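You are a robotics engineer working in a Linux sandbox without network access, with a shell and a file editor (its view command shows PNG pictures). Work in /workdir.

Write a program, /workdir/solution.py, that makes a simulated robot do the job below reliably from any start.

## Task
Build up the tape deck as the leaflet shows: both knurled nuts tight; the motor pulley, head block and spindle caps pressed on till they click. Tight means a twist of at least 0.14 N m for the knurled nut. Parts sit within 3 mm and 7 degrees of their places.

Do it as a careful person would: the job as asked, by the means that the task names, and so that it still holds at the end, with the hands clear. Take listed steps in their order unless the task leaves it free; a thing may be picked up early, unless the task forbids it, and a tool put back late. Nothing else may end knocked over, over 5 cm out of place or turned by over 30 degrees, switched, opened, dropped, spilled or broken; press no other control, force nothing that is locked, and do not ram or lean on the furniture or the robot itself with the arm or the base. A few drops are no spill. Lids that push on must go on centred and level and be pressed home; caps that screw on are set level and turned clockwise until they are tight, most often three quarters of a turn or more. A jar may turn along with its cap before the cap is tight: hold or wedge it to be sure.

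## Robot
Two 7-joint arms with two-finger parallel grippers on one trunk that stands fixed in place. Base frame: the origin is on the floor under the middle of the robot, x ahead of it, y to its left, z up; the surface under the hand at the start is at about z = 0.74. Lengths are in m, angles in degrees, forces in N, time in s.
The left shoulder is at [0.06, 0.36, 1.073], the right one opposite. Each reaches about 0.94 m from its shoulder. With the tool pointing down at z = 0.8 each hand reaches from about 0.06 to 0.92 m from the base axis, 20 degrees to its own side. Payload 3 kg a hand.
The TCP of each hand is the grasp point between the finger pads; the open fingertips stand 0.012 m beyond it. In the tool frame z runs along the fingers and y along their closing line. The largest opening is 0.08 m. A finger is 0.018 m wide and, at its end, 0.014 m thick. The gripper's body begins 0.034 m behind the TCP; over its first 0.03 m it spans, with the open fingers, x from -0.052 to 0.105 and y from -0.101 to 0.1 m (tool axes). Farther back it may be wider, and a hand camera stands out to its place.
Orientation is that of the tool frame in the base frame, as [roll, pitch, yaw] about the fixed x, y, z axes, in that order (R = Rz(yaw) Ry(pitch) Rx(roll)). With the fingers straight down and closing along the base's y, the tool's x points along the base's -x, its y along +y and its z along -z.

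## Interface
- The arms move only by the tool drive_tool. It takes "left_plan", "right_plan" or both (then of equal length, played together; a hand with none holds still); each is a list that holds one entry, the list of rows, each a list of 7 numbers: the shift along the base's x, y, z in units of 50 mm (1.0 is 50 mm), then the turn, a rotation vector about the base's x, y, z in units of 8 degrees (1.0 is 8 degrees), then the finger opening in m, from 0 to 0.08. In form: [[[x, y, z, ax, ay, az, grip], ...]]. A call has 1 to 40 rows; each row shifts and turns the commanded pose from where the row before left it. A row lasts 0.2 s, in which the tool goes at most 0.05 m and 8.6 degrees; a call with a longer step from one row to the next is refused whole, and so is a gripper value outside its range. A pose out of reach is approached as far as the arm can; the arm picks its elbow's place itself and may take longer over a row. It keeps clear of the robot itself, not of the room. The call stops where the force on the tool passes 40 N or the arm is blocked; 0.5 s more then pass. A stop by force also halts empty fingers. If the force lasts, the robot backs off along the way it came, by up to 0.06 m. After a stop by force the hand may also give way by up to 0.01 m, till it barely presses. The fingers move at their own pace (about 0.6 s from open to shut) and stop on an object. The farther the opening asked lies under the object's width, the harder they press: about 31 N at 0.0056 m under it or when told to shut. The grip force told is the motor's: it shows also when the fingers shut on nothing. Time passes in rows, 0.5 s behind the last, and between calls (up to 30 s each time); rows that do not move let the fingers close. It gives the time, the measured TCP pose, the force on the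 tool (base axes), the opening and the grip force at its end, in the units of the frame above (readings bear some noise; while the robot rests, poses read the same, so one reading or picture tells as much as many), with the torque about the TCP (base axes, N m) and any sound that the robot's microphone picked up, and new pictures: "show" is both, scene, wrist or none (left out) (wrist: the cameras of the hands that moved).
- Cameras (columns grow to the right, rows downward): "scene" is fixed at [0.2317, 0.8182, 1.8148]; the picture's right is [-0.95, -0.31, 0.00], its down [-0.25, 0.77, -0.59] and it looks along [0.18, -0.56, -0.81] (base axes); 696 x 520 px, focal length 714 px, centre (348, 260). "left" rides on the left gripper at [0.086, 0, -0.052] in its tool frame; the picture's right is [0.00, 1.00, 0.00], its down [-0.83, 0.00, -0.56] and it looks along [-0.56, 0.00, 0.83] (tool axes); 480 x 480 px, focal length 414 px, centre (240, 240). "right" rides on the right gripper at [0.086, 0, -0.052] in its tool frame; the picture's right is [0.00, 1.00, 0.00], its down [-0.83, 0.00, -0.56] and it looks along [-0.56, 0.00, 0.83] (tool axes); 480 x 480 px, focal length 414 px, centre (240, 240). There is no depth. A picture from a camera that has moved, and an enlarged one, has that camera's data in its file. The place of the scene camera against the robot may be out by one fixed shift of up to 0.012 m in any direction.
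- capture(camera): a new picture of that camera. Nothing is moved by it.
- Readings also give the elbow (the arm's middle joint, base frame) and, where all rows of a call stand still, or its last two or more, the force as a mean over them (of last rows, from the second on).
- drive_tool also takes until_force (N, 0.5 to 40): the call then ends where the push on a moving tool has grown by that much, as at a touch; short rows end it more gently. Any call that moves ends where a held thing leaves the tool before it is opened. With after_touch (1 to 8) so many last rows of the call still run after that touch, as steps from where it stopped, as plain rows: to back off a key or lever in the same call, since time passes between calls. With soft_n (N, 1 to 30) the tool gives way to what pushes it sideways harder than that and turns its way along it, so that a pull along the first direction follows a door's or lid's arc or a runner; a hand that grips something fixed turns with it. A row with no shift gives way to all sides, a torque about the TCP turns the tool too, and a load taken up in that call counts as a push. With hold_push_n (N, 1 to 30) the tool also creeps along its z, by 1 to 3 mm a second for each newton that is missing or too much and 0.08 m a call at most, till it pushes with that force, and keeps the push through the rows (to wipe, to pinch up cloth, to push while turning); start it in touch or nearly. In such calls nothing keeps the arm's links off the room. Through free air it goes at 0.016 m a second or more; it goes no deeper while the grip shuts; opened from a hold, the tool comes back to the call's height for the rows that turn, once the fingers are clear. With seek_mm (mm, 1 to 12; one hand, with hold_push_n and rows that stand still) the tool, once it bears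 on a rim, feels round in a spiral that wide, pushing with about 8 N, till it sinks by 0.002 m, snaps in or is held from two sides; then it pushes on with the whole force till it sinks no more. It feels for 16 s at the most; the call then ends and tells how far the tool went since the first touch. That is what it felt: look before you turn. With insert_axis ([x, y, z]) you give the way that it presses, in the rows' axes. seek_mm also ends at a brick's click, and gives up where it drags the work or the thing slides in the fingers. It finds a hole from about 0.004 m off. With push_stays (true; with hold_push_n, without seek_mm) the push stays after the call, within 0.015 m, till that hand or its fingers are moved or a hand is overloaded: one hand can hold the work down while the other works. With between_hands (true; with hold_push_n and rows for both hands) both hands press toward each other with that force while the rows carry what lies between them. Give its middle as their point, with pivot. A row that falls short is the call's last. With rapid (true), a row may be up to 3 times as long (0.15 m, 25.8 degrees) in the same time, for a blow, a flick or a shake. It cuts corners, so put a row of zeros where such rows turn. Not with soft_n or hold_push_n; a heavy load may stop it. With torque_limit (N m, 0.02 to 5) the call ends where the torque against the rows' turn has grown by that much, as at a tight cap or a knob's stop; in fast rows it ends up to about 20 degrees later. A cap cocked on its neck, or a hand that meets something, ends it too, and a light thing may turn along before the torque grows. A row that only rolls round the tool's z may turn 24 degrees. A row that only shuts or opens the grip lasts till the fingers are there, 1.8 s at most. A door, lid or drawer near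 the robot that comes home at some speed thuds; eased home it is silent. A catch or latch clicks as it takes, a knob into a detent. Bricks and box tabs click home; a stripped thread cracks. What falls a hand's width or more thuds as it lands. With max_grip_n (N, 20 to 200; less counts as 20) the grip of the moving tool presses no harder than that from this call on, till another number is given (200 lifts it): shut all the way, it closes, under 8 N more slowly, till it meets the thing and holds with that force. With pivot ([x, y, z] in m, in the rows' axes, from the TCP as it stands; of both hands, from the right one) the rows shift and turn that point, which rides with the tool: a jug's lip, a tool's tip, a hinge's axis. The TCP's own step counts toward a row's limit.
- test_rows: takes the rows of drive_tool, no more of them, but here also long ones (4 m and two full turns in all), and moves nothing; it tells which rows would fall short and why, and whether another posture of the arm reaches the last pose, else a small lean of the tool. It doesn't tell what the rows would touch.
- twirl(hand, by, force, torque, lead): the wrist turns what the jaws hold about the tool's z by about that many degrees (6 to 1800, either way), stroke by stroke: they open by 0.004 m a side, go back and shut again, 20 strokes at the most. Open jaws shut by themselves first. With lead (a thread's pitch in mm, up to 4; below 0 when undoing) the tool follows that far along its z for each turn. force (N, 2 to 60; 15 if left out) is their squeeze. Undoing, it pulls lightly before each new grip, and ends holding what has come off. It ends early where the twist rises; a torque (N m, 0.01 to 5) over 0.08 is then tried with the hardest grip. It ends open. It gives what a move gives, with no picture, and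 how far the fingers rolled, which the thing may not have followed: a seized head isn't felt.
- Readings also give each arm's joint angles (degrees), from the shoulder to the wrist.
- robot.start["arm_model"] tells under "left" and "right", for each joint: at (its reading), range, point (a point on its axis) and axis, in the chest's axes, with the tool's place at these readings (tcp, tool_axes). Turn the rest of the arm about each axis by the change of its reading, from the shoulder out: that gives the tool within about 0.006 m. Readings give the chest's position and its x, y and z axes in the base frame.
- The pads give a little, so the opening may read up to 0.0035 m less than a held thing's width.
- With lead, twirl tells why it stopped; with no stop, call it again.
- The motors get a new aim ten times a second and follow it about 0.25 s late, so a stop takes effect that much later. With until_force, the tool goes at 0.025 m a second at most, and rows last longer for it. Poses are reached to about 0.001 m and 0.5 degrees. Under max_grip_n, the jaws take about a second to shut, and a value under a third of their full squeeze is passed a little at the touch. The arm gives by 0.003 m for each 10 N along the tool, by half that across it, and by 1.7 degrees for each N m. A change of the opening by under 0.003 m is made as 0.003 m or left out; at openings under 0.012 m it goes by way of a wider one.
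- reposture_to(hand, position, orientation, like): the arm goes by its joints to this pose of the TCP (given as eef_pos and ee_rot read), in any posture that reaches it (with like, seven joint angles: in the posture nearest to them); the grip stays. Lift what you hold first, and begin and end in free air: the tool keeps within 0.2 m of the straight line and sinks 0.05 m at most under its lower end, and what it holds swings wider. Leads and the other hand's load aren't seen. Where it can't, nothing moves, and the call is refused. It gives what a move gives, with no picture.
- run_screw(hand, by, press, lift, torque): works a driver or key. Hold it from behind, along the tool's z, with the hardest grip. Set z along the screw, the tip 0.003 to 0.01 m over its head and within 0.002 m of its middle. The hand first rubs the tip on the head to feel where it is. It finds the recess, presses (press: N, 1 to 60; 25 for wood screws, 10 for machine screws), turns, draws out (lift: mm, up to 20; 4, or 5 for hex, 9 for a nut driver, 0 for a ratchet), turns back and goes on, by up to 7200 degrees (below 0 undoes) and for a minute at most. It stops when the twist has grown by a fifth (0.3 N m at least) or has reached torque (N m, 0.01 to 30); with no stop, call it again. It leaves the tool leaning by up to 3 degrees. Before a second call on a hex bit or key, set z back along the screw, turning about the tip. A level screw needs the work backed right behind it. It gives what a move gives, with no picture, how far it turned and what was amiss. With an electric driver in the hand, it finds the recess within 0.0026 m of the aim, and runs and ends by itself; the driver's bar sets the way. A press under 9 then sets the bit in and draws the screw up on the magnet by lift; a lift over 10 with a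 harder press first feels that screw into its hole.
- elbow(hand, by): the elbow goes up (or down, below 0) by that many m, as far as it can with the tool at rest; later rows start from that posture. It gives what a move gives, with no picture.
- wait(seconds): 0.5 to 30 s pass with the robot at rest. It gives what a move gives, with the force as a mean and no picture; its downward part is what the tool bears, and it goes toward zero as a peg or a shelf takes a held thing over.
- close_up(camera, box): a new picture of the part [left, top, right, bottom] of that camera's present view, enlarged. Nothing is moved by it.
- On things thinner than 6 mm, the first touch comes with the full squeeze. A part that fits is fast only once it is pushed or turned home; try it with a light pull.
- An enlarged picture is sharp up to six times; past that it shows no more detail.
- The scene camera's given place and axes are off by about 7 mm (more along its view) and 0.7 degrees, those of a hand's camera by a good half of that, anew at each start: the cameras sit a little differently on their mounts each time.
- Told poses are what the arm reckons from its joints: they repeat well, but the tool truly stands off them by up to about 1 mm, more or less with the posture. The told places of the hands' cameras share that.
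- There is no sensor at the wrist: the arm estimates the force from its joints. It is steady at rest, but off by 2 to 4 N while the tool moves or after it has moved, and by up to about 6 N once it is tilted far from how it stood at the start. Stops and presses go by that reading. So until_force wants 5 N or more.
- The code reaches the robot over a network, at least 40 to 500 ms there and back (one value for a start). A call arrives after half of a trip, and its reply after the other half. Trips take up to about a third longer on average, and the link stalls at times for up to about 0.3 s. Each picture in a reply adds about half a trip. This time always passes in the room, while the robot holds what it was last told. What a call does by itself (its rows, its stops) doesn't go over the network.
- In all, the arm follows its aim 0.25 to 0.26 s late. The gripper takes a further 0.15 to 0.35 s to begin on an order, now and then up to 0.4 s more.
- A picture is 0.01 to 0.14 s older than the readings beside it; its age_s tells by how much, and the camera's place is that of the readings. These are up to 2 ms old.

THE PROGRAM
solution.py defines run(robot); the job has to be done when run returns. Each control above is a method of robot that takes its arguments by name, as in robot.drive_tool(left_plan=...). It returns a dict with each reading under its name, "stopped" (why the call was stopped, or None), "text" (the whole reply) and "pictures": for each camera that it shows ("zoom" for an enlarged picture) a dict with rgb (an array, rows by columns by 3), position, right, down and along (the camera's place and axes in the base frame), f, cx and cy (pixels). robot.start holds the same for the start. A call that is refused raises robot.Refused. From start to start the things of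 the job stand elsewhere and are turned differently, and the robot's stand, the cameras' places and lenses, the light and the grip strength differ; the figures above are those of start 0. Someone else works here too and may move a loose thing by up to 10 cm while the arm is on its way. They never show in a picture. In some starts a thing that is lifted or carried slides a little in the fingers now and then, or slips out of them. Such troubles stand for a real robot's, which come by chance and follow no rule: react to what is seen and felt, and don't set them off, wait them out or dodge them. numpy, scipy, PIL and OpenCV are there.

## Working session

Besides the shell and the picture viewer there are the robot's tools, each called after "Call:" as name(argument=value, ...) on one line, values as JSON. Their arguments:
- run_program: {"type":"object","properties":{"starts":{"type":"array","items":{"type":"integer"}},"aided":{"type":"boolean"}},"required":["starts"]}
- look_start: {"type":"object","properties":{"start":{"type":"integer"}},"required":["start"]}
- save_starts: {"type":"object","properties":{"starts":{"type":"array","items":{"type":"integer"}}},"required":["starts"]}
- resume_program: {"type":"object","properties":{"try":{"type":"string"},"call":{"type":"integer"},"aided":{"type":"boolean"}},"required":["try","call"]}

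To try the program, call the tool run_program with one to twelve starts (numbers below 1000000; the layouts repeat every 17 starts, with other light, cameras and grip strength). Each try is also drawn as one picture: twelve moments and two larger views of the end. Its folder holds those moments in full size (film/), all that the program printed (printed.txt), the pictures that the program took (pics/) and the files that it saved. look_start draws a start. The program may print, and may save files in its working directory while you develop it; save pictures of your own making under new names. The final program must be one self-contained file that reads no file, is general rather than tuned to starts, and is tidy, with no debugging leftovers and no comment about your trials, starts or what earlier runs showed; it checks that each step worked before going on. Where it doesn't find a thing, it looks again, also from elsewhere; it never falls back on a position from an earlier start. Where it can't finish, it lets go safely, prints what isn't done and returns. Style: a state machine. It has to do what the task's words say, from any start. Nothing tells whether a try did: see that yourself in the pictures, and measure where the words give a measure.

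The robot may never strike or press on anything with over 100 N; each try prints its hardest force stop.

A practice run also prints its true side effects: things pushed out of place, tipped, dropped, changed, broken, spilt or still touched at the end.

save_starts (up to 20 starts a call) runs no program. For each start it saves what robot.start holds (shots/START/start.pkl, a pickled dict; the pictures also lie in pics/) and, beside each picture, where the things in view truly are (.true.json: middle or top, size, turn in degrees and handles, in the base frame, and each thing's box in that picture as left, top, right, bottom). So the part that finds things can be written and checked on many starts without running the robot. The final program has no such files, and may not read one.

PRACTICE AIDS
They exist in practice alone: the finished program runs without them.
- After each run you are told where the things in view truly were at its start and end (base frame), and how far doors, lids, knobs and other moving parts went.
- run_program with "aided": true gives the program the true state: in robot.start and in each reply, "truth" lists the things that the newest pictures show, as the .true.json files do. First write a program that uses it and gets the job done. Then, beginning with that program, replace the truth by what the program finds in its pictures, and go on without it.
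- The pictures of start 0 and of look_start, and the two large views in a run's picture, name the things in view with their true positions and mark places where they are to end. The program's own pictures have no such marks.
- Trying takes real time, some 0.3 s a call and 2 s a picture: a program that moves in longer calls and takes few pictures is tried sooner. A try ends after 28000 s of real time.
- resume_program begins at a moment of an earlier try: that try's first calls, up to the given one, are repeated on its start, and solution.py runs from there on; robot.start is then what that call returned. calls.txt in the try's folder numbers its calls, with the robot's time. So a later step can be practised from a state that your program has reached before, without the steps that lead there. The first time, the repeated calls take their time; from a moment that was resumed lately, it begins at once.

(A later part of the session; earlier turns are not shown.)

Call:
run_program(starts=[110,111,112,113,114,115,116,119], aided=true)

```text
start 110: the program ran to its end; ended at 3877 s after 2716 calls; force stops 0; side effects: none; picture: runs/030_start110/film.png
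truly, at the start (base frame, m): tape deck middle [0.592, 0.103, 0.785], turned -172.0 degrees; brass flywheel middle [0.646, -0.119, 0.773], turned 42.0 degrees; idler wheel middle [0.429, -0.193, 0.758], turned 51.0 degrees; reel table middle [0.563, -0.056, 0.763], turned 83.0 degrees; guide roller middle [0.739, -0.167, 0.759], turned -159.0 degrees; reel table middle [0.623, -0.202, 0.763], turned -67.0 degrees; guide roller middle [0.726, -0.041, 0.759], turned -31.0 degrees; head plate middle [0.589, 0.406, 0.775], turned -6.0 degrees; pinch roller middle [0.546, 0.298, 0.759], turned -163.0 degrees; motor pulley middle [0.492, -0.213, 0.752], turned -94.0 degrees; spindle cap middle [0.445, -0.132, 0.758], turned 136.0 degrees; spindle cap middle [0.571, -0.127, 0.758], turned -169.0 degrees; head block middle [0.561, 0.352, 0.76], turned -24.0 degrees; knurled nut middle [0.445, 0.348, 0.757], turned -153.0 degrees; knurled nut middle [0.466, 0.432, 0.757], turned -126.0 degrees; deck parts board middle [0.585, 0.371, 0.751], turned -96.0 degrees
truly, at the end (base frame, m): tape deck middle [0.592, 0.103, 0.785], turned -172.0 degrees; brass flywheel middle [0.564, 0.14, 0.801], turned 131.0 degrees; idler wheel middle [0.57, 0.094, 0.79], turned 158.0 degrees; reel table middle [0.682, 0.064, 0.807], turned 41.0 degrees; guide roller middle [0.479, 0.09, 0.812], turned -125.0 degrees; reel table middle [0.516, 0.04, 0.807], turned -69.0 degrees; guide roller middle [0.703, 0.122, 0.812], turned 67.0 degrees; head plate middle [0.585, 0.151, 0.811], turned -172.0 degrees; pinch roller middle [0.562, 0.155, 0.812], turned 66.0 degrees; motor pulley middle [0.574, 0.068, 0.791], turned -37.0 degrees; spindle cap middle [0.516, 0.04, 0.83], turned 94.0 degrees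; spindle cap middle [0.682, 0.064, 0.828], turned 54.0 degrees; head block middle [0.618, 0.146, 0.814], turned -172.0 degrees; knurled nut middle [0.67, 0.163, 0.81], turned 146.0 degrees; knurled nut middle [0.5, 0.138, 0.81], turned -157.0 degrees
pick: the motor pulley has moved
inspect: the motor pulley is not where it was seen
fit: dropped on purpose
fit: dropped on purpose
fit: dropped on purpose
fit: dropped on purpose
fit: dropped on purpose
fit: dropped on purpose
The spindle cap goes no further, but no click was heard.
choose: no spindle cap is in sight
choose: no spindle cap is in sight
choose: no spindle cap is in sight
choose: no spindle cap is in sight
choose: no spindle cap is in sight
choose: no spindle cap is in sight
choose: no spindle cap is in sight
choose: no spindle cap is in sight
choose: no spindle cap is in sight
choose: no spindle cap is in sight
choose: no spindle cap is in sight
choose: no spindle cap is in sight
choose: no spindle cap is in sight
choose: no spindle cap is in sight
choose: no spindle cap is in sight
Not done: spindle cap

start 111: the program ran to its end; ended at 3756 s after 2486 calls; force stops 0; side effects: none; picture: runs/030_start111/film.png
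truly, at the start (base frame, m): tape deck middle [0.61, 0.18, 0.785], turned -90.0 degrees; brass flywheel middle [0.437, -0.046, 0.773], turned -143.0 degrees; idler wheel middle [0.45, -0.146, 0.76], turned -68.0 degrees; reel table middle [0.572, -0.153, 0.763], turned -175.0 degrees; guide roller middle [0.732, -0.081, 0.759], turned -63.0 degrees; reel table middle [0.685, 0.006, 0.763], turned -115.0 degrees; guide roller middle [0.605, -0.082, 0.759], turned -137.0 degrees; head plate middle [0.59, 0.465, 0.775], turned 0.0 degrees; pinch roller middle [0.65, 0.534, 0.75], turned 4.0 degrees; motor pulley middle [0.511, -0.06, 0.758], turned 139.0 degrees; spindle cap middle [0.793, -0.146, 0.747], turned -71.0 degrees; spindle cap middle [0.508, -0.124, 0.758], turned 32.0 degrees; head block middle [0.52, 0.323, 0.751], turned 3.0 degrees; knurled nut middle [0.439, 0.381, 0.757], turned -87.0 degrees; knurled nut middle [0.525, 0.416, 0.757], turned 126.0 degrees; wheel board middle [0.59, -0.07, 0.748], turned -90.0 degrees
truly, at the end (base frame, m): tape deck middle [0.61, 0.18, 0.785], turned -90.0 degrees; brass flywheel middle [0.57, 0.158, 0.801], turned 135.0 degrees; idler wheel middle [0.616, 0.158, 0.79], turned 2.0 degrees; reel table middle [0.662, 0.096, 0.807], turned 169.0 degrees; guide roller middle [0.732, -0.081, 0.759], turned -63.0 degrees; reel table middle [0.662, 0.264, 0.807], turned -141.0 degrees; guide roller middle [0.607, 0.067, 0.812], turned 137.0 degrees; head plate middle [0.553, 0.304, 0.786], turned -44.0 degrees; pinch roller middle [0.65, 0.534, 0.75], turned 4.0 degrees; motor pulley middle [0.642, 0.158, 0.791], turned -31.0 degrees; spindle cap middle [0.662, 0.264, 0.828], turned -60.0 degrees; spindle cap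 middle [0.662, 0.096, 0.83], turned 66.0 degrees; head block middle [0.52, 0.323, 0.751], turned 3.0 degrees; knurled nut middle [0.439, 0.381, 0.757], turned -87.0 degrees; knurled nut middle [0.525, 0.416, 0.757], turned 126.0 degrees
fit: dropped on purpose
fit: dropped on purpose
pick: the flywheel has moved
inspect: the flywheel is not where it was seen
fit: dropped on purpose
choose: no head plate is in sight
pick: the fingers did not shut on the part as meant
pick: the fingers did not shut on the part as meant
pick: the fingers did not shut on the part as meant
pick: no hand can take the head plate where it lies
inspect: the head plate is not where it was seen
set_down: the guide roller is hard to stand up
set_down: the guide roller is hard to stand up
set_down: the guide roller is hard to stand up
set_down: the guide roller is hard to stand up
set_down: the guide roller is hard to stand up
set_down: the guide roller is hard to stand up
set_down: the guide roller is hard to stand up
set_down: the guide roller is hard to stand up
set_down: the guide roller is hard to stand up
set_down: the guide roller is hard to stand up
set_down: the guide roller is hard to stand up
set_down: the guide roller is hard to stand up
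set_down: the guide roller is hard to stand up
set_down: the guide roller is hard to stand up
set_down: the guide roller is hard to stand up
fit: dropped on purpose
fit: dropped on purpose
fit: dropped on purpose
choose: no spindle cap is in sight
choose: no spindle cap is in sight
choose: no spindle cap is in sight
choose: no spindle cap is in sight
choose: no spindle cap is in sight
fit: dropped on purpose
The spindle cap goes no further, but no click was heard.
The tape deck is built up.

start 112: the program ran to its end; ended at 3031 s after 1929 calls; force stops 0; side effects: none; picture: runs/030_start112/film.png
truly, at the start (base frame, m): tape deck middle [0.45, -0.013, 0.785], turned 35.0 degrees; brass flywheel middle [0.324, -0.211, 0.773], turned -119.0 degrees; idler wheel middle [0.278, -0.296, 0.757], turned -173.0 degrees; reel table middle [0.42, -0.228, 0.763], turned -90.0 degrees; guide roller middle [0.381, -0.292, 0.759], turned -148.0 degrees; reel table middle [0.396, -0.361, 0.762], turned -53.0 degrees; guide roller middle [0.515, -0.243, 0.759], turned -179.0 degrees; head plate middle [0.44, 0.265, 0.775], turned 0.0 degrees; pinch roller middle [0.385, 0.207, 0.759], turned -10.0 degrees; motor pulley middle [0.559, -0.158, 0.748], turned 128.0 degrees; spindle cap middle [0.303, -0.398, 0.747], turned 80.0 degrees; spindle cap middle [0.608, -0.351, 0.747], turned 82.0 degrees; head block middle [0.575, 0.23, 0.76], turned 64.0 degrees; knurled nut middle [0.435, 0.202, 0.757], turned -134.0 degrees; knurled nut middle [0.389, 0.167, 0.757], turned -169.0 degrees; deck parts board middle [0.44, 0.23, 0.751], turned -90.0 degrees
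truly, at the end (base frame, m): tape deck middle [0.449, -0.013, 0.785], turned 35.0 degrees; brass flywheel middle [0.49, -0.033, 0.801], turned -84.0 degrees; idler wheel middle [0.464, 0.005, 0.79], turned -140.0 degrees; reel table middle [0.351, -0.018, 0.807], turned -56.0 degrees; guide roller middle [0.359, -0.08, 0.812], turned 164.0 degrees; reel table middle [0.488, 0.078, 0.807], turned -111.0 degrees; guide roller middle [0.543, 0.049, 0.812], turned -148.0 degrees; head plate middle [0.477, -0.052, 0.811], turned 35.0 degrees; pinch roller middle [0.5, -0.046, 0.812], turned -165.0 degrees; motor pulley middle [0.449, 0.027, 0.791], turned -48.0 degrees; spindle cap middle [0.488, 0.078, 0.828], turned 105.0 degrees; spindle cap middle [0.351, -0.018, 0.83], turned 130.0 degrees; head block middle [0.446, -0.063, 0.814], turned 36.0 degrees; knurled nut middle [0.547, -0.002, 0.81], turned -10.0 degrees; knurled nut middle [0.407, -0.101, 0.81], turned 143.0 degrees; putty tin middle [0.52, -0.525, 0.757], turned -100.0 degrees
fit: dropped on purpose
fit: dropped on purpose
fit: dropped on purpose
fit: dropped on purpose
fit: dropped on purpose
fit: dropped on purpose
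fit: dropped on purpose
fit: dropped on purpose
The spindle cap goes no further, but no click was heard.
fit: dropped on purpose
The head block goes no further, but no click was heard.
The tape deck is built up.

start 113: the program ran to its end; ended at 4067 s after 3092 calls; force stops 0; side effects: none; picture: runs/030_start113/film.png
truly, at the start (base frame, m): tape deck middle [0.56, -0.02, 0.785], turned -90.0 degrees; brass flywheel middle [0.376, -0.225, 0.771], turned -80.0 degrees; idler wheel middle [0.432, -0.297, 0.76], turned -146.0 degrees; reel table middle [0.656, -0.348, 0.763], turned 117.0 degrees; guide roller middle [0.613, -0.354, 0.759], turned -131.0 degrees; reel table middle [0.637, -0.206, 0.763], turned -23.0 degrees; guide roller middle [0.583, -0.298, 0.759], turned -107.0 degrees; head plate middle [0.544, 0.266, 0.775], turned -2.0 degrees; pinch roller middle [0.619, 0.206, 0.759], turned -52.0 degrees; motor pulley middle [0.694, -0.283, 0.758], turned -100.0 degrees; spindle cap middle [0.456, -0.242, 0.758], turned 135.0 degrees; spindle cap middle [0.557, -0.33, 0.758], turned -86.0 degrees; head block middle [0.364, 0.204, 0.751], turned -72.0 degrees; knurled nut middle [0.398, 0.276, 0.757], turned -58.0 degrees; knurled nut middle [0.548, 0.197, 0.757], turned 136.0 degrees; putty tin middle [0.62, -0.525, 0.757], turned -100.0 degrees
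truly, at the end (base frame, m): tape deck middle [0.559, -0.02, 0.785], turned -90.0 degrees; brass flywheel middle [0.52, -0.042, 0.801], turned 109.0 degrees; idler wheel middle [0.566, -0.042, 0.79], turned -67.0 degrees; reel table middle [0.612, -0.104, 0.807], turned 49.0 degrees; guide roller middle [0.557, -0.133, 0.812], turned 5.0 degrees; reel table middle [0.611, 0.064, 0.807], turned -72.0 degrees; guide roller middle [0.556, 0.093, 0.812], turned -53.0 degrees; head plate middle [0.512, -0.02, 0.811], turned -90.0 degrees; pinch roller middle [0.504, -0.042, 0.812], turned -58.0 degrees; motor pulley middle [0.592, -0.042, 0.791], turned 127.0 degrees; spindle cap middle [0.611, 0.064, 0.83], turned -28.0 degrees; spindle cap middle [0.612, -0.103, 0.83], turned -164.0 degrees; head block middle [0.521, 0.012, 0.814], turned -90.0 degrees; knurled nut middle [0.512, -0.106, 0.81], turned -56.0 degrees; knurled nut middle [0.511, 0.066, 0.81], turned -159.0 degrees
fit: dropped on purpose
fit: dropped on purpose
fit: dropped on purpose
fit: dropped on purpose
fit: dropped on purpose
fit: dropped on purpose
fit: dropped on purpose
fit: dropped on purpose
The spindle cap goes no further, but no click was heard.
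fit: dropped on purpose
The spindle cap goes no further, but no click was heard.
inspect: the guide roller is not where it was seen
choose: no guide roller is in sight
inspect: the guide roller is not where it was seen
inspect: the guide roller is not where it was seen
inspect: the guide roller is not where it was seen
inspect: the guide roller is not where it was seen
inspect: the guide roller is not where it was seen
choose: no guide roller is in sight
inspect: the guide roller is not where it was seen
inspect: the guide roller is not where it was seen
choose: no guide roller is in sight
inspect: the guide roller is not where it was seen
inspect: the guide roller is not where it was seen
inspect: the guide roller is not where it was seen
inspect: the guide roller is not where it was seen
Not done: guide roller

start 114: the program ran to its end; ended at 3423 s after 2200 calls; force stops 0; side effects: none; picture: runs/030_start114/film.png
truly, at the start (base frame, m): tape deck middle [0.642, 0.14, 0.785], turned -12.0 degrees; brass flywheel middle [0.479, -0.035, 0.771], turned -130.0 degrees; idler wheel middle [0.785, -0.202, 0.757], turned 31.0 degrees; reel table middle [0.647, -0.074, 0.763], turned 147.0 degrees; guide roller middle [0.523, -0.096, 0.759], turned 110.0 degrees; reel table middle [0.724, -0.068, 0.763], turned 4.0 degrees; guide roller middle [0.682, -0.165, 0.759], turned -92.0 degrees; head plate middle [0.64, 0.415, 0.775], turned 0.0 degrees; pinch roller middle [0.765, 0.322, 0.759], turned 2.0 degrees; motor pulley middle [0.556, -0.186, 0.758], turned 160.0 degrees; spindle cap middle [0.641, -0.243, 0.747], turned -83.0 degrees; spindle cap middle [0.591, -0.237, 0.747], turned -175.0 degrees; head block middle [0.516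, 0.286, 0.757], turned 89.0 degrees; knurled nut middle [0.612, 0.298, 0.757], turned -167.0 degrees; knurled nut middle [0.708, 0.493, 0.749], turned -3.0 degrees; deck parts board middle [0.64, 0.38, 0.751], turned -90.0 degrees
truly, at the end (base frame, m): tape deck middle [0.642, 0.139, 0.785], turned -12.0 degrees; brass flywheel middle [0.655, 0.096, 0.801], turned 84.0 degrees; idler wheel middle [0.664, 0.141, 0.79], turned -158.0 degrees; reel table middle [0.571, 0.208, 0.807], turned -125.0 degrees; guide roller middle [0.531, 0.16, 0.812], turned 149.0 degrees; reel table middle [0.735, 0.172, 0.807], turned 177.0 degrees; guide roller middle [0.751, 0.112, 0.812], turned -63.0 degrees; head plate middle [0.631, 0.092, 0.811], turned -13.0 degrees; pinch roller middle [0.651, 0.08, 0.812], turned -8.0 degrees; motor pulley middle [0.67, 0.166, 0.791], turned 162.0 degrees; spindle cap middle [0.571, 0.208, 0.828], turned 123.0 degrees; spindle cap middle [0.735, 0.172, 0.828], turned 138.0 degrees; head block middle [0.602, 0.108, 0.814], turned -12.0 degrees; knurled nut middle [0.547, 0.111, 0.81], turned -56.0 degrees; knurled nut middle [0.716, 0.074, 0.81], turned 132.0 degrees
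pick: the part has slipped out of the fingers
fit: dropped on purpose
fit: the part has slipped out of the fingers
fit: dropped on purpose
fit: dropped on purpose
fit: dropped on purpose
choose: no spindle cap is in sight
pick: the spindle cap has moved
inspect: the spindle cap is not where it was seen
fit: dropped on purpose
choose: no spindle cap is in sight
choose: no spindle cap is in sight
fit: dropped on purpose
The tape deck is built up.

start 115: the program ran to its end; ended at 2998 s after 1740 calls; force stops 0; side effects: none; picture: runs/030_start115/film.png
truly, at the start (base frame, m): tape deck middle [0.661, 0.187, 0.785], turned -90.0 degrees; brass flywheel middle [0.581, -0.013, 0.773], turned -67.0 degrees; idler wheel middle [0.665, -0.04, 0.76], turned -5.0 degrees; reel table middle [0.492, -0.096, 0.763], turned -60.0 degrees; guide roller middle [0.635, -0.088, 0.759], turned 176.0 degrees; reel table middle [0.729, 0.008, 0.763], turned 131.0 degrees; guide roller middle [0.62, -0.156, 0.747], turned 95.0 degrees; head plate middle [0.618, 0.465, 0.775], turned 5.0 degrees; pinch roller middle [0.757, 0.373, 0.759], turned -73.0 degrees; motor pulley middle [0.568, -0.076, 0.758], turned -118.0 degrees; spindle cap middle [0.768, -0.112, 0.758], turned 110.0 degrees; spindle cap middle [0.77, -0.056, 0.758], turned 151.0 degrees; head block middle [0.642, 0.377, 0.76], turned -89.0 degrees; knurled nut middle [0.745, 0.415, 0.757], turned -49.0 degrees; knurled nut middle [0.573, 0.342, 0.757], turned -62.0 degrees; wheel board middle [0.616, -0.049, 0.748], turned -89.0 degrees
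truly, at the end (base frame, m): tape deck middle [0.66, 0.187, 0.785], turned -90.0 degrees; brass flywheel middle [0.62, 0.165, 0.801], turned -27.0 degrees; idler wheel middle [0.666, 0.165, 0.79], turned 5.0 degrees; reel table middle [0.712, 0.103, 0.807], turned 91.0 degrees; guide roller middle [0.656, 0.299, 0.812], turned -115.0 degrees; reel table middle [0.711, 0.271, 0.807], turned 3.0 degrees; guide roller middle [0.657, 0.074, 0.812], turned -37.0 degrees; head plate middle [0.611, 0.186, 0.811], turned -90.0 degrees; pinch roller middle [0.603, 0.164, 0.812], turned -28.0 degrees; motor pulley middle [0.692, 0.165, 0.791], turned -61.0 degrees; spindle cap middle [0.712, 0.103, 0.828], turned 129.0 degrees; spindle cap middle [0.711, 0.271, 0.83], turned 5.0 degrees; head block middle [0.62, 0.218, 0.814], turned -90.0 degrees; knurled nut middle [0.612, 0.1, 0.81], turned -25.0 degrees; knurled nut middle [0.611, 0.272, 0.81], turned 12.0 degrees
set_down: something lies where the part was to be set down
fit: dropped on purpose
fit: dropped on purpose
fit: dropped on purpose
pick: no hand can take the guide roller where it lies
pick: no hand can take the guide roller where it lies
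fit: dropped on purpose
fit: dropped on purpose
The spindle cap goes no further, but no click was heard.
The tape deck is built up.

start 116: the program ran to its end; ended at 4049 s after 3356 calls; force stops 0; side effects: none; picture: runs/030_start116/film.png
truly, at the start (base frame, m): tape deck middle [0.522, 0.081, 0.785], turned -92.0 degrees; brass flywheel middle [0.335, -0.188, 0.773], turned -109.0 degrees; idler wheel middle [0.419, -0.261, 0.758], turned 169.0 degrees; reel table middle [0.493, -0.095, 0.763], turned -111.0 degrees; guide roller middle [0.522, -0.148, 0.759], turned -70.0 degrees; reel table middle [0.385, -0.09, 0.763], turned -11.0 degrees; guide roller middle [0.637, -0.227, 0.759], turned 106.0 degrees; head plate middle [0.481, 0.362, 0.775], turned -2.0 degrees; pinch roller middle [0.603, 0.263, 0.759], turned 113.0 degrees; motor pulley middle [0.625, -0.089, 0.758], turned 169.0 degrees; spindle cap middle [0.525, -0.198, 0.758], turned -84.0 degrees; spindle cap middle [0.623, -0.156, 0.758], turned -77.0 degrees; head block middle [0.452, 0.273, 0.76], turned -173.0 degrees; knurled nut middle [0.396, 0.289, 0.757], turned 152.0 degrees; knurled nut middle [0.351, 0.25, 0.757], turned -154.0 degrees; wheel board middle [0.489, -0.166, 0.748], turned -88.0 degrees
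truly, at the end (base frame, m): tape deck middle [0.521, 0.081, 0.785], turned -92.0 degrees; brass flywheel middle [0.48, 0.061, 0.801], turned -7.0 degrees; idler wheel middle [0.526, 0.059, 0.79], turned -92.0 degrees; reel table middle [0.575, 0.164, 0.807], turned -139.0 degrees; guide roller middle [0.521, 0.194, 0.812], turned 111.0 degrees; reel table middle [0.57, -0.004, 0.807], turned -119.0 degrees; guide roller middle [0.515, -0.032, 0.812], turned 119.0 degrees; head plate middle [0.473, 0.083, 0.811], turned -92.0 degrees; pinch roller middle [0.464, 0.061, 0.812], turned 171.0 degrees; motor pulley middle [0.552, 0.058, 0.791], turned 75.0 degrees; spindle cap middle [0.57, -0.004, 0.828], turned -64.0 degrees; spindle cap middle [0.575, 0.164, 0.828], turned -107.0 degrees; head block middle [0.483, 0.115, 0.814], turned -92.0 degrees; knurled nut middle [0.475, 0.169, 0.81], turned 102.0 degrees; knurled nut middle [0.47, -0.003, 0.81], turned 137.0 degrees
set_down: the part has slipped out of the fingers
set_down: the part has slipped out of the fingers
pick: the part has slipped out of the fingers
fit: dropped on purpose
fit: dropped on purpose
fit: dropped on purpose
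pick: the head plate has moved
fit: dropped on purpose
pick: the knurled nut has moved
fit: dropped on purpose
fit: dropped on purpose
fit: dropped on purpose
fit: dropped on purpose
fit: dropped on purpose
set_down: the part has slipped out of the fingers
choose: no spindle cap is in sight
choose: no spindle cap is in sight
choose: no spindle cap is in sight
choose: no spindle cap is in sight
choose: no spindle cap is in sight
choose: no spindle cap is in sight
choose: no spindle cap is in sight
choose: no spindle cap is in sight
choose: no spindle cap is in sight
choose: no spindle cap is in sight
choose: no spindle cap is in sight
choose: no spindle cap is in sight
choose: no spindle cap is in sight
choose: no spindle cap is in sight
choose: no spindle cap is in sight
Not done: spindle cap

start 119: the program ran to its end; ended at 3694 s after 2646 calls; force stops 0; side effects: none; picture: runs/030_start119/film.png
truly, at the start (base frame, m): tape deck middle [0.485, 0.085, 0.785], turned 157.0 degrees; brass flywheel middle [0.335, -0.131, 0.773], turned -35.0 degrees; idler wheel middle [0.345, -0.248, 0.76], turned 84.0 degrees; reel table middle [0.44, -0.15, 0.763], turned -164.0 degrees; guide roller middle [0.625, -0.235, 0.759], turned 6.0 degrees; reel table middle [0.582, -0.148, 0.763], turned -113.0 degrees; guide roller middle [0.41, -0.092, 0.759], turned -70.0 degrees; head plate middle [0.486, 0.369, 0.775], turned -2.0 degrees; pinch roller middle [0.624, 0.249, 0.759], turned -43.0 degrees; motor pulley middle [0.596, -0.089, 0.758], turned -36.0 degrees; spindle cap middle [0.408, -0.293, 0.747], turned 2.0 degrees; spindle cap middle [0.511, -0.173, 0.758], turned -157.0 degrees; head block middle [0.491, 0.32, 0.76], turned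 171.0 degrees; knurled nut middle [0.553, 0.25, 0.757], turned 72.0 degrees; deck parts board middle [0.484, 0.334, 0.751], turned -92.0 degrees; tape deck leaflet middle [0.817, 0.05, 0.873], turned -106.0 degrees
truly, at the end (base frame, m): tape deck middle [0.484, 0.085, 0.785], turned 157.0 degrees; brass flywheel middle [0.48, 0.13, 0.801], turned 75.0 degrees; idler wheel middle [0.462, 0.088, 0.79], turned -18.0 degrees; reel table middle [0.387, 0.07, 0.807], turned -157.0 degrees; guide roller middle [0.382, 0.133, 0.812], turned 90.0 degrees; reel table middle [0.541, 0.004, 0.807], turned 104.0 degrees; guide roller middle [0.589, 0.044, 0.812], turned -96.0 degrees; head plate middle [0.504, 0.129, 0.811], turned 156.0 degrees; pinch roller middle [0.487, 0.145, 0.812], turned -119.0 degrees; motor pulley middle [0.451, 0.064, 0.791], turned -11.0 degrees; spindle cap middle [0.387, 0.071, 0.828], turned 130.0 degrees; spindle cap middle [0.541, 0.004, 0.83], turned -148.0 degrees; head block middle [0.53, 0.108, 0.814], turned 157.0 degrees; knurled nut middle [0.582, 0.095, 0.81], turned 169.0 degrees; knurled nut middle [0.424, 0.163, 0.81], turned 77.0 degrees
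fit: dropped on purpose
fit: dropped on purpose
fit: dropped on purpose
fit: dropped on purpose
fit: dropped on purpose
The spindle cap goes no further, but no click was heard.
fit: dropped on purpose
choose: no spindle cap is in sight
choose: no spindle cap is in sight
choose: no spindle cap is in sight
choose: no spindle cap is in sight
choose: no spindle cap is in sight
choose: no spindle cap is in sight
choose: no spindle cap is in sight
choose: no spindle cap is in sight
choose: no spindle cap is in sight
choose: no spindle cap is in sight
choose: no spindle cap is in sight
choose: no spindle cap is in sight
choose: no spindle cap is in sight
choose: no spindle cap is in sight
choose: no spindle cap is in sight
Not done: spindle cap
```

```bash
cd /workdir; grep -c NOPRESS runs/030*/log.txt; grep -v "^    " runs/030_start115/log.txt | grep -A42 "^NOPRESS spindle" | cut -c1-250 | sed -E 's/the force on the tool changed.*as far along as [a-z ]*/TOUCH /' | head -60; for s in 110 111 112 113 114 115 116 119; do grep -v "^    " runs/030_start$s/log.txt | grep -A16 "^NOPRESS [mh]" | grep -E "NOPRESS|snap|  press|  check" | cut -c1-120; done
```

```text
runs/030_start110/log.txt:2
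runs/030_start111/log.txt:2
runs/030_start112/log.txt:1
runs/030_start113/log.txt:4
runs/030_start114/log.txt:3
runs/030_start115/log.txt:2
runs/030_start116/log.txt:0
runs/030_start119/log.txt:2
NOPRESS spindle cap
RELEASE t=2648 spindle cap left [ -7  38  16 102 -14  41   7]
  reply left None snap [711.146 270.512 834.873] 0.0252
CHECK t=2652 spindle cap left [ -7  33  17 102 -13  46   5]
  deck 0.7426 0.7683 [0.033 0.318 0.972 0.194]
  check 0.9172 1 [0.25  0.156 1.119] 0.2657
PUSH t=2652 spindle cap left [ -7  33  17 102 -13  46   5]
  settle [-0.066 -0.264  0.013] [-0.097  0.048  0.023]
  press 16 (-4.5 -0.6 17.3) 0.8501
  press 23 (-7.2 -0.3 22.8) 0.85
  press 30 (-9.8 0.7 30.1) 0.8498
  eased (2 -1.8 2.2) 0.8501
CHECK t=2672 spindle cap left [ -7  32  17 102 -12  47   5]
  deck 0.7506 0.7817 [-0.055  0.416  0.972  0.318]
  check 0.9213 0.9998 [0.239 0.09  1.173] 0.272
PUSH t=2672 spindle cap left [ -7  32  17 102 -12  47   5]
  settle [ 0.44   0.38  -0.361] [ 0.316 -0.074 -0.   ]
  reply left stopped in row 12 (left hand): TOUCH None [710.722 270.758 850.173] 0
  press 16 (-7 0.8 15.2) 0.8501
  press 23 (-10.9 1.2 22.6) 0.8501
  press 30 (-10.8 1.6 29.3) 0.85
  eased (1.1 -2.3 1.2) 0.8502
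CHECK t=2693 spindle cap left [ -7  32  16 102 -11  47   4]
  deck 0.7395 0.7951 [-0.063  0.385  0.894  0.249]
  check 0.9203 1 [0.246 0.117 1.106] 0.2778
PUSH t=2693 spindle cap left [ -7  32  16 102 -11  47   4]
  settle [-0.188  0.147 -0.394] [-0.085  0.057 -0.005]
  reply left stopped in row 12 (left hand): TOUCH None [710.947 271.556 850.462] 0
  press 16 (-7 -0.7 16.7) 0.8504
  press 23 (-6.8 0.6 23.6) 0.8503
  press 30 (-9.1 1.2 29.3) 0.8504
  eased (1.1 -1.6 2.6) 0.8503
CHECK t=2714 spindle cap left [ -6  32  16 102 -11  47   4]
  deck 0.7539 0.7725 [-0.086  0.222  1.023 -0.353]
  check 0.9173 1 [0.249 0.118 1.12 ] 0.2783
CHOOSE t=2714 spindle cap left [ -6  32  16 102 -11  47   4]
INSPECT t=2714 spindle cap left [ -6  32  16 102 -11  47   4]
  straighten [  2.  47.  24.  80. -20.  58.  40.] [17. 44.  3. 81. -2. 56. 31.] sweep [3.108 2.065 7.119] True
  straightened 2.4 [17. 44.  3. 80. -3. 56. 31.] [ 0.373 -2.745  1.728 -6.861  1.29   1.694]
  closer 2 ((0.8263 1)) ((spindl 0 193) (spindl 179 135) (spindl 179 135) (spindl 179 134))
  fine [ 767.89  -111.511  757.337] [-0.003 -0.006  1.   ] low 8.935
PICK t=2732 spindle cap right [  5  45  18  80 -15  56 -51]
  grasp right lean -8.566e-05 yaw 15 w 0.015 0.029 held [ 0. -0. 14.] v 4.121
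NOPRESS motor pulley
  check 0.8833 1 [-0.115  0.117  1.835] 0.3743
  press 16 (-1.4 1.9 16.1) 0.8171
  reply left None snap [575.806  67.813 815.866] 0
  press 23 (-6 3.7 21.5) 0.8159
  check 0.8619 1 [-0.209  0.183  0.375] 0.1425
NOPRESS motor pulley
  check 0.8944 0.9997 [-0.257 -0.035  1.983] 0.02271
  reply left None snap [641.89  159.047 815.915] 0
  press 16 (-7.5 2.1 15.8) 0.8159
  check 0.8841 0.9998 [-0.338 -0.007  0.519] 0.06894
NOPRESS motor pulley
  check 0.8837 0.9999 [-0.303 -0.004  2.094] 0.1044
  press 16 (-4 -4.1 15.4) 0.8168
  reply right None snap [593.219 -42.779 816.022] 0
  press 23 (-8.8 -8.1 23.1) 0.816
  check 0.8745 1 [-0.263 -0.214  0.46 ] 0.1418
NOPRESS head block
  check 0.9405 0.9627 [0.231 0.085 0.476] 0.8981
  press 16 (-4.2 -4.4 16.5) 0.8375
  reply right None snap [522.826  12.829 836.524] 0
  press 23 (-5.8 -5.9 20.8) 0.8365
  check 0.9382 0.9659 [ 0.195 -0.11  -0.634] 0.7249
NOPRESS head block
  check 0.8999 0.5474 [ 0.154 -0.229  0.23 ] 0.7173
  press 16 (-6.1 2.3 15.4) 0.8371
  reply left None snap [601.194 109.757 836.251] 0
  press 23 (-9.8 4 22.6) 0.8363
  check 0.9061 0.5832 [-0.031 -0.133 -0.726] 0.7312
NOPRESS motor pulley
  check 0.9001 0.9953 [-0.286 -0.111  2.222] 0.07645
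  press 16 (-2.3 0.6 15.6) 0.8162
  reply left None snap [693.839 165.6   815.327] 0
  press 23 (-4.4 2 21.8) 0.8153
  check 0.8683 0.9951 [-0.295  0.137  0.55 ] 0.1021
NOPRESS motor pulley
  check 0.8907 1 [ 0.075 -0.42   1.608] 0.3731
  reply right None snap [452.702  66.125 816.959] 0
  press 16 (-5.4 -4.8 16.7) 0.817
  check 0.8867 1 [-0.169 -0.192  0.359] 0.3678
```

```bash
cd /workdir && for s in 110 111 112 113 114 119; do echo == $s; grep -v "^    " runs/030_start$s/log.txt | grep -B3 -A14 "^NOPRESS spin" | grep -E "NOPRESS|snap|  press|  check|RELEASE|PUSH" | cut -c1-120; done; echo; grep -h -A1 -B4 "^RELEASE.*spindle" runs/029*/log.txt | grep -E "snap|eased" | cut -c1-100 | head -30
```

```text
== 110
NOPRESS spindle cap
RELEASE t=2243 spindle cap right [ 37  30   4 114  -3  35  25]
  reply right None snap [518.114  40.185 835.29 ] 0.0251
  check 0.904 1 [0.275 0.072 2.217] 0.1654
PUSH t=2247 spindle cap right [ 36  24   4 114  -2  40  25]
  press 16 (-4.3 -3.8 16.2) 0.8509
  press 23 (-3.4 -3.2 23.2) 0.8506
  press 30 (-6.3 -5.2 29.8) 0.8505
== 111
NOPRESS spindle cap
RELEASE t=3687 spindle cap left [ 18  36   6 102  -5  41  21]
  check 0.9057 1 [0.209 0.016 1.835] 0.1637
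PUSH t=3690 spindle cap left [ 17  32   6 101  -4  46  21]
  reply left stopped in row 11 (left hand): the force on the tool changed by as much as was asked; the commanded pose no
  press 16 (-5.2 0.4 16.4) 0.8502
  press 23 (-8.3 1.5 22.5) 0.8503
  press 30 (-11.2 1.2 29.8) 0.8503
  check 0.8868 1 [ 0.165 -0.044  1.864] 0.1018
== 112
NOPRESS spindle cap
RELEASE t=2504 spindle cap right [ 44  11   4 146  -2  21 -18]
  check 0.8921 1 [-0.118  0.537  2.251] 0.4749
PUSH t=2508 spindle cap right [ 43   3   5 147   0  29 -20]
  reply right stopped in row 10 (right hand): the force on the tool changed by as much as was asked; the commanded pose 
  press 16 (-5.6 -4.9 16.1) 0.8511
  press 23 (-7.3 -7.3 23.9) 0.8511
  press 30 (-6.6 -10.6 32.9) 0.851
  check 0.9001 1 [-0.082  0.494  2.306] 0.4731
== 113
NOPRESS spindle cap
RELEASE t=2200 spindle cap right [41 42 -4 91  4 45 14]
  reply right None snap [612.328  64.513 834.006] 0.025
  check 0.895 1 [0.11  0.204 1.284] 0.1271
PUSH t=2203 spindle cap right [41 38 -4 91  3 49 14]
  press 16 (-2.3 -4.3 16.2) 0.8496
  press 23 (-3.9 -4.7 22.8) 0.8497
  press 30 (-6.5 -7.1 30.2) 0.8497
NOPRESS spindle cap
RELEASE t=2405 spindle cap right [ 35  30 -10 114   9  35  17]
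  check 0.9078 1 [0.174 0.277 1.744] 0.0547
PUSH t=2409 spindle cap right [ 36  24 -11 115   7  40  19]
  reply right stopped in row 11 (right hand): the force on the tool changed by as much as was asked; the commanded pose 
  press 16 (-2.3 -2.5 15) 0.85
  press 23 (-7 -3.3 22.7) 0.85
  press 30 (-6.3 -3.5 28.4) 0.85
  check 0.89 1 [0.329 0.334 1.938] 0.08795
== 114
NOPRESS spindle cap
RELEASE t=2768 spindle cap right [ 39  56  12  66 -12  57   5]
  check 0.8827 0.9949 [-0.247  0.707  1.824] 0.2586
PUSH t=2772 spindle cap right [ 39  52  13  67 -11  61   5]
  reply right None snap [570.423 207.924 848.891] 0
  press 16 (-3 -5.1 15.5) 0.8489
  check 0.8969 0.9979 [0.055 0.457 0.589] 0.4091
NOPRESS spindle cap
RELEASE t=3208 spindle cap left [ 8 44  7 88 -7 47 22]
  check 0.9142 1 [0.228 0.235 1.25 ] 0.1685
PUSH t=3211 spindle cap left [ 8 39  8 89 -7 51 22]
  reply left None snap [733.797 171.316 848.602] 0
  press 16 (-7.1 0.9 16.8) 0.8486
  check 0.8931 1 [0.238 0.322 0.3  ] 0.1951
== 119
NOPRESS spindle cap
RELEASE t=1850 spindle cap right [ 34  29   2 115  -2  35   1]
  reply right None snap [540.772   5.28  836.647] 0.0248
  check 0.8903 1 [0.092 0.263 0.856] 0.2361
PUSH t=1854 spindle cap right [ 33  23   3 115  -2  40   1]
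  press 16 (-7.6 -4.1 15.5) 0.8516
  press 23 (-7.2 -4.5 22.6) 0.8517
  press 30 (-10.1 -6 29.6) 0.8516

  reply right None snap [496.889  87.978 833.94 ] 0.0143
  eased (5.1 4 -0.1) 0.8338
  reply right None snap [662.477 114.374 834.039] 0.0139
  eased (0.2 0.3 2.8) 0.834
  reply right None snap [519.109  52.399 836.788] 0.0134
  eased (3.7 2.5 2.4) 0.8368
  reply right None snap [ 515.158 -116.165  834.567] 0.0137
  eased (3 0.4 2.5) 0.8346
  reply right None snap [540.714   4.813 834.331] 0.014
  eased (3.7 0.8 2.7) 0.8343
  reply right None snap [386.696  71.238 834.727] 0.014
  eased (2.7 0.9 2.8) 0.8347
  reply right None snap [559.281  79.055 834.214] 0.0141
  eased (2.7 2 1.7) 0.8342
  reply right None snap [392.254  90.458 833.943] 0.0141
  eased (3.3 4 1.3) 0.8339
  reply right None snap [576.042  68.076 835.222] 0.014
  eased (1.2 2.2 1.8) 0.8352
  reply right None snap [729.979  -1.395 834.919] 0.014
  eased (-0.8 0.7 2.5) 0.8349
  reply right None snap [415.837  99.347 834.49 ] 0.0141
  eased (1.6 4.3 3.1) 0.8346
  reply right None snap [568.563 169.044 833.942] 0.0143
  eased (3 2.2 0.9) 0.8338
  reply right None snap [627.155  -1.731 835.387] 0.014
  eased (3.2 4.5 2.1) 0.8354
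  reply right None snap [476.441  74.941 833.799] 0.014
  eased (2.3 3.7 2.5) 0.8338
  reply right None snap [571.251 119.618 833.977] 0.0142
  eased (-0.2 2 1.6) 0.8339
```

```bash
cd /workdir && cat u15.py | head -30; for s in 111 114 115 116; do echo == $s; grep -E "^(DROP|TROUBLE|SKIP|FAKE|  TRUTH)" runs/030_start$s/log.txt | grep -v "hard to stand\|dropped on purpose" | uniq | cut -c1-260 | head -40; done
```

```text
from off import *
MM,DEG,X,Y,Z=S.MM,S.DEG,S.X,S.Y,S.Z
def events(r,pat):
    "checkpoint (call,state) of the states whose log has this pattern"
    out=[]; st=None
    for l in open(rundir(r)+'/log.txt'):
        if l[0].isupper() and ' t=' in l: st=l.split()[0]; line=l.strip()
        elif l.startswith('    call'): call=int(l.split()[1])
        elif pat in l: out.append((call,st,l.strip()[:110]))
    return out
def explain(job):
    p=job.part; pl=job.planner(); near=job.bench.space(without=p,near=p.middle)
    print(p.kind.name,p.middle,int(p.tilt/DEG),'in deck',S.apply(S.invert(job.bench.deck),p.middle)*1e3,'near',[(q.kind.name,np.round((q.middle-p.middle)*1e3),q.spare) for q in job.bench.loose if q is not p and np.linalg.norm(q.middle-p.middle)<0.09])
    for inl,sk in ((True,0),(False,0),(False,20),(False,-20)):
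        g=S.find_grasps(p,near,inl,sk*DEG); best=[h for a in job.arms for h in pl.best_for(a,g,10)]
        print('  in_line',inl,sk,len(g),'reachable',len(best),'sequel',sum(bool((pl.fit if inl else pl.rest)(h)) for h in best))
if __name__=='__main__':
  for s in (85,91,99):
    r='028_start%d'%s; last=None
    for call,st,l in events(r,'no hand'):
        if l!=last: print(s,call,st,l); explain(ck(r,'%04d_%s'%(call,st)))
        last=l
== 111
  TRUTH motor pulley ((motor pulley ([0.511, -0.06, 0.758][139.0, 87])))
DROP motor pulley at [0.588 0.035 0.871] in deck [145.885 -20.159 130.659]
  TRUTH motor pulley ((motor pulley ([0.553, -0.047, 0.762][-1.0, 0])))
DROP flywheel at [0.529 0.095 0.873] in deck [ 85.521 -80.067 132.493]
  TRUTH flywheel ((brass flywheel ([0.479, 0.026, 0.771][-159.0, 19])))
TROUBLE the flywheel has moved
TROUBLE the flywheel is not where it was seen
  TRUTH flywheel ((brass flywheel ([0.461, 0.081, 0.763][-155.0, 0])))
DROP head plate at [0.57  0.256 0.87 ] in deck [-75.979 -38.881 129.964]
  TRUTH head plate ((head plate ([0.553, 0.303, 0.786][-43.0, 124])))
TROUBLE no head plate is in sight
  TRUTH head plate ((head plate ([0.553, 0.303, 0.786][-43.0, 124])))
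TROUBLE the fingers did not shut on the part as meant
TROUBLE no hand can take the head plate where it lies
  TRUTH head plate ((head plate ([0.553, 0.303, 0.786][-43.0, 124])))
TROUBLE the head plate is not where it was seen
SKIP head plate
SKIP guide roller
DROP reel table at [0.668 0.193 0.91 ] in deck [-12.518  58.956 169.377]
  TRUTH reel table ((reel table ([0.572, -0.153, 0.763][-175.0, 0] [0.785, 0.111, 0.753][-125.0, 0])))
DROP reel table at [0.636 0.024 0.882] in deck [156.491  26.861 141.876]
  TRUTH reel table ((reel table ([0.614, -0.04, 0.763][-138.0, 0] [0.662, 0.264, 0.807][-141.0, 0])))
DROP spindle cap at [0.655 0.247 0.873] in deck [-66.431  45.985 132.93 ]
  TRUTH spindle cap ((spindle cap ([0.65, 0.182, 0.783][77.0, 87] [0.793, -0.146, 0.747][-71.0, 89])))
TROUBLE no spindle cap is in sight
  TRUTH spindle cap ((spindle cap ([0.65, 0.182, 0.783][77.0, 87] [0.662, 0.264, 0.828][-60.0, 0])))
TROUBLE no spindle cap is in sight
  TRUTH spindle cap ((spindle cap ([0.65, 0.182, 0.783][77.0, 87] [0.662, 0.264, 0.828][-60.0, 0])))
TROUBLE no spindle cap is in sight
  TRUTH spindle cap ((spindle cap ([0.65, 0.182, 0.783][77.0, 87] [0.662, 0.264, 0.828][-60.0, 0])))
TROUBLE no spindle cap is in sight
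  TRUTH spindle cap ((spindle cap ([0.65, 0.182, 0.783][77.0, 87] [0.662, 0.264, 0.828][-60.0, 0])))
TROUBLE no spindle cap is in sight
  TRUTH spindle cap ((spindle cap ([0.65, 0.182, 0.783][77.0, 87] [0.662, 0.264, 0.828][-60.0, 0])))
DROP spindle cap at [0.662 0.097 0.875] in deck [ 83.968  53.095 133.847]
  TRUTH spindle cap ((spindle cap ([0.583, 0.038, 0.748][-178.0, 0] [0.662, 0.264, 0.828][-60.0, 0])))
== 114
  TRUTH motor pulley ((motor pulley ([0.556, -0.186, 0.758][160.0, 87])))
TROUBLE the part has slipped out of the fingers
  TRUTH motor pulley ((motor pulley ([0.548, -0.187, 0.758][-122.0, 89])))
DROP motor pulley at [0.611 0.045 0.871] in deck [ -9.589 -98.885 130.478]
  TRUTH motor pulley ((motor pulley ([0.556, -0.069, 0.762][-72.0, 0])))
TROUBLE the part has slipped out of the fingers
  TRUTH motor pulley ((motor pulley ([0.6, 0.157, 0.784][70.0, 89])))
DROP flywheel at [0.643 0.087 0.872] in deck [ 12.075 -50.343 131.828]
  TRUTH flywheel ((brass flywheel ([0.623, 0.071, 0.799][-4.0, 0])))
DROP pinch roller at [0.675 0.132 0.87 ] in deck [ 34.568  -0.147 129.744]
  TRUTH pinch roller ((pinch roller ([0.724, 0.235, 0.749][-5.0, 0])))
DROP guide roller at [0.528 0.143 0.871] in deck [-111.096  -19.684  130.059]
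  TRUTH guide roller ((guide roller ([0.53, 0.059, 0.749][111.0, 0] [0.682, -0.165, 0.759][-92.0, 0])))
TROUBLE no spindle cap is in sight
  TRUTH spindle cap ((spindle cap ([0.591, -0.237, 0.747][-175.0, 90] [0.641, -0.243, 0.747][-83.0, 87])))
TROUBLE the spindle cap has moved
TROUBLE the spindle cap is not where it was seen
  TRUTH spindle cap ((spindle cap ([0.601, -0.303, 0.747][-174.0, 87] [0.641, -0.243, 0.747][-83.0, 87])))
DROP spindle cap at [ 0.517 -0.13   0.871] in deck [ -63.712 -288.772  130.871]
  TRUTH spindle cap ((spindle cap ([0.518, -0.129, 0.758][169.0, 0] [0.601, -0.303, 0.747][-174.0, 87])))
TROUBLE no spindle cap is in sight
  TRUTH spindle cap ((spindle cap ([0.571, 0.208, 0.828][123.0, 0] [0.601, -0.303, 0.747][-174.0, 87])))
TROUBLE no spindle cap is in sight
  TRUTH spindle cap ((spindle cap ([0.571, 0.208, 0.828][123.0, 0] [0.601, -0.303, 0.747][-174.0, 87])))
DROP spindle cap at [0.66  0.067 0.873] in deck [ 33.453 -66.116 132.454]
  TRUTH spindle cap ((spindle cap ([0.571, 0.208, 0.828][123.0, 0] [0.608, -0.005, 0.748][-148.0, 0])))
FAKE knurled nut
  TRUTH knurled nut ((knurled nut ([0.548, 0.111, 0.81][-55.0, 0] [0.716, 0.074, 0.81][132.0, 0])))
== 115
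  TRUTH motor pulley ((motor pulley ([0.568, -0.076, 0.758][-118.0, 87])))
TROUBLE something lies where the part was to be set down
  TRUTH motor pulley ((motor pulley ([0.493, 0.093, 0.752][-151.0, 0])))
DROP knurled nut at [0.572 0.344 0.871] in deck [-157.008  -87.612  129.983]
  TRUTH knurled nut ((knurled nut ([0.574, 0.342, 0.757][-62.0, 0] [0.745, 0.415, 0.757][-49.0, 0])))
DROP pinch roller at [0.637 0.21  0.871] in deck [-22.964 -22.318 130.342]
  TRUTH pinch roller ((pinch roller ([0.7, 0.297, 0.785][-80.0, 0])))
DROP guide roller at [0.649 0.165 0.871] in deck [ 22.229  -8.961 130.655]
  TRUTH guide roller ((guide roller ([0.62, -0.156, 0.747][95.0, 90] [0.632, 0.049, 0.747][177.0, 90])))
TROUBLE no hand can take the guide roller where it lies
  TRUTH guide roller ((guide roller ([0.62, -0.156, 0.747][95.0, 90] [0.632, 0.049, 0.747][177.0, 90])))
TROUBLE no hand can take the guide roller where it lies
  TRUTH guide roller ((guide roller ([0.62, -0.156, 0.747][95.0, 90] [0.632, 0.049, 0.747][177.0, 90])))
DROP reel table at [0.717 0.174 0.882] in deck [ 13.057  58.57  141.461]
  TRUTH reel table ((reel table ([0.492, -0.097, 0.763][-60.0, 0] [0.76, 0.165, 0.763][159.0, 106])))
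DROP reel table at [0.683 0.077 0.886] in deck [109.911  24.541 145.176]
  TRUTH reel table ((reel table ([0.646, 0.027, 0.763][34.0, 0] [0.711, 0.271, 0.807][3.0, 0])))
FAKE knurled nut
  TRUTH knurled nut ((knurled nut ([0.611, 0.272, 0.81][12.0, 0] [0.612, 0.1, 0.81][-23.0, 0])))
== 116
  TRUTH motor pulley ((motor pulley ([0.625, -0.089, 0.758][169.0, 87])))
TROUBLE the part has slipped out of the fingers
  TRUTH motor pulley ((motor pulley ([0.436, -0.159, 0.758][-121.0, 88])))
TROUBLE the part has slipped out of the fingers
  TRUTH motor pulley ((motor pulley ([0.411, -0.145, 0.758][-120.0, 88])))
TROUBLE the part has slipped out of the fingers
  TRUTH motor pulley ((motor pulley ([0.41, -0.146, 0.758][-119.0, 88])))
DROP flywheel at [ 0.417 -0.048  0.872] in deck [132.088 -99.64  131.857]
  TRUTH flywheel ((brass flywheel ([0.371, -0.131, 0.78][-106.0, 18])))
DROP idler wheel at [0.517 0.028 0.87 ] in deck [ 53.238  -1.68  129.848]
  TRUTH idler wheel ((idler wheel ([0.491, -0.009, 0.788][-111.0, 132])))
DROP head plate at [0.477 0.178 0.871] in deck [-94.531 -46.64  130.362]
  TRUTH head plate ((head plate ([0.492, 0.257, 0.786][-32.0, 4])))
TROUBLE the head plate has moved
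DROP knurled nut at [0.472 0.173 0.87 ] in deck [-89.473 -51.231 129.885]
  TRUTH knurled nut ((knurled nut ([0.351, 0.25, 0.757][-154.0, 0] [0.455, 0.2, 0.783][92.0, 0])))
TROUBLE the knurled nut has moved
DROP knurled nut at [0.461 0.015 0.871] in deck [ 68.883 -56.939 130.659]
  TRUTH knurled nut ((knurled nut ([0.413, 0.124, 0.747][-155.0, 0] [0.475, 0.169, 0.81][102.0, 0])))
DROP head block at [0.462 0.225 0.87 ] in deck [-141.494  -62.067  130.271]
  TRUTH head block ((head block ([0.455, 0.265, 0.76][-169.0, 0])))
DROP guide roller at [0.519 0.18  0.871] in deck [-98.668  -3.462 131.013]
  TRUTH guide roller ((guide roller ([0.522, 0.093, 0.785][-19.0, 0] [0.637, -0.227, 0.759][106.0, 0])))
DROP guide roller at [ 0.598 -0.167  0.87 ] in deck [245.949  86.255 130.151]
  TRUTH guide roller ((guide roller ([0.521, 0.194, 0.812][111.0, 0] [0.634, -0.222, 0.759][103.0, 0])))
DROP reel table at [ 0.555 -0.01   0.888] in deck [ 90.942  38.214 147.763]
  TRUTH reel table ((reel table ([0.468, -0.097, 0.763][-16.0, 180] [0.575, 0.164, 0.807][-139.0, 0])))
TROUBLE the part has slipped out of the fingers
  TRUTH reel table ((reel table ([0.415, -0.114, 0.763][-173.0, 0] [0.575, 0.164, 0.807][-139.0, 0])))
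FAKE spindle cap
  TRUTH spindle cap ((spindle cap ([0.57, -0.004, 0.828][-64.0, 0] [0.575, 0.164, 0.828][-107.0, 0])))
TROUBLE no spindle cap is in sight
  TRUTH spindle cap ((spindle cap ([0.57, -0.004, 0.828][-64.0, 0] [0.575, 0.164, 0.828][-107.0, 0])))
TROUBLE no spindle cap is in sight
  TRUTH spindle cap ((spindle cap ([0.57, -0.004, 0.828][-64.0, 0] [0.575, 0.164, 0.828][-107.0, 0])))
TROUBLE no spindle cap is in sight
  TRUTH spindle cap ((spindle cap ([0.57, -0.004, 0.828][-64.0, 0] [0.575, 0.164, 0.828][-107.0, 0])))
TROUBLE no spindle cap is in sight
  TRUTH spindle cap ((spindle cap ([0.57, -0.004, 0.828][-64.0, 0] [0.575, 0.164, 0.828][-107.0, 0])))
TROUBLE no spindle cap is in sight
```

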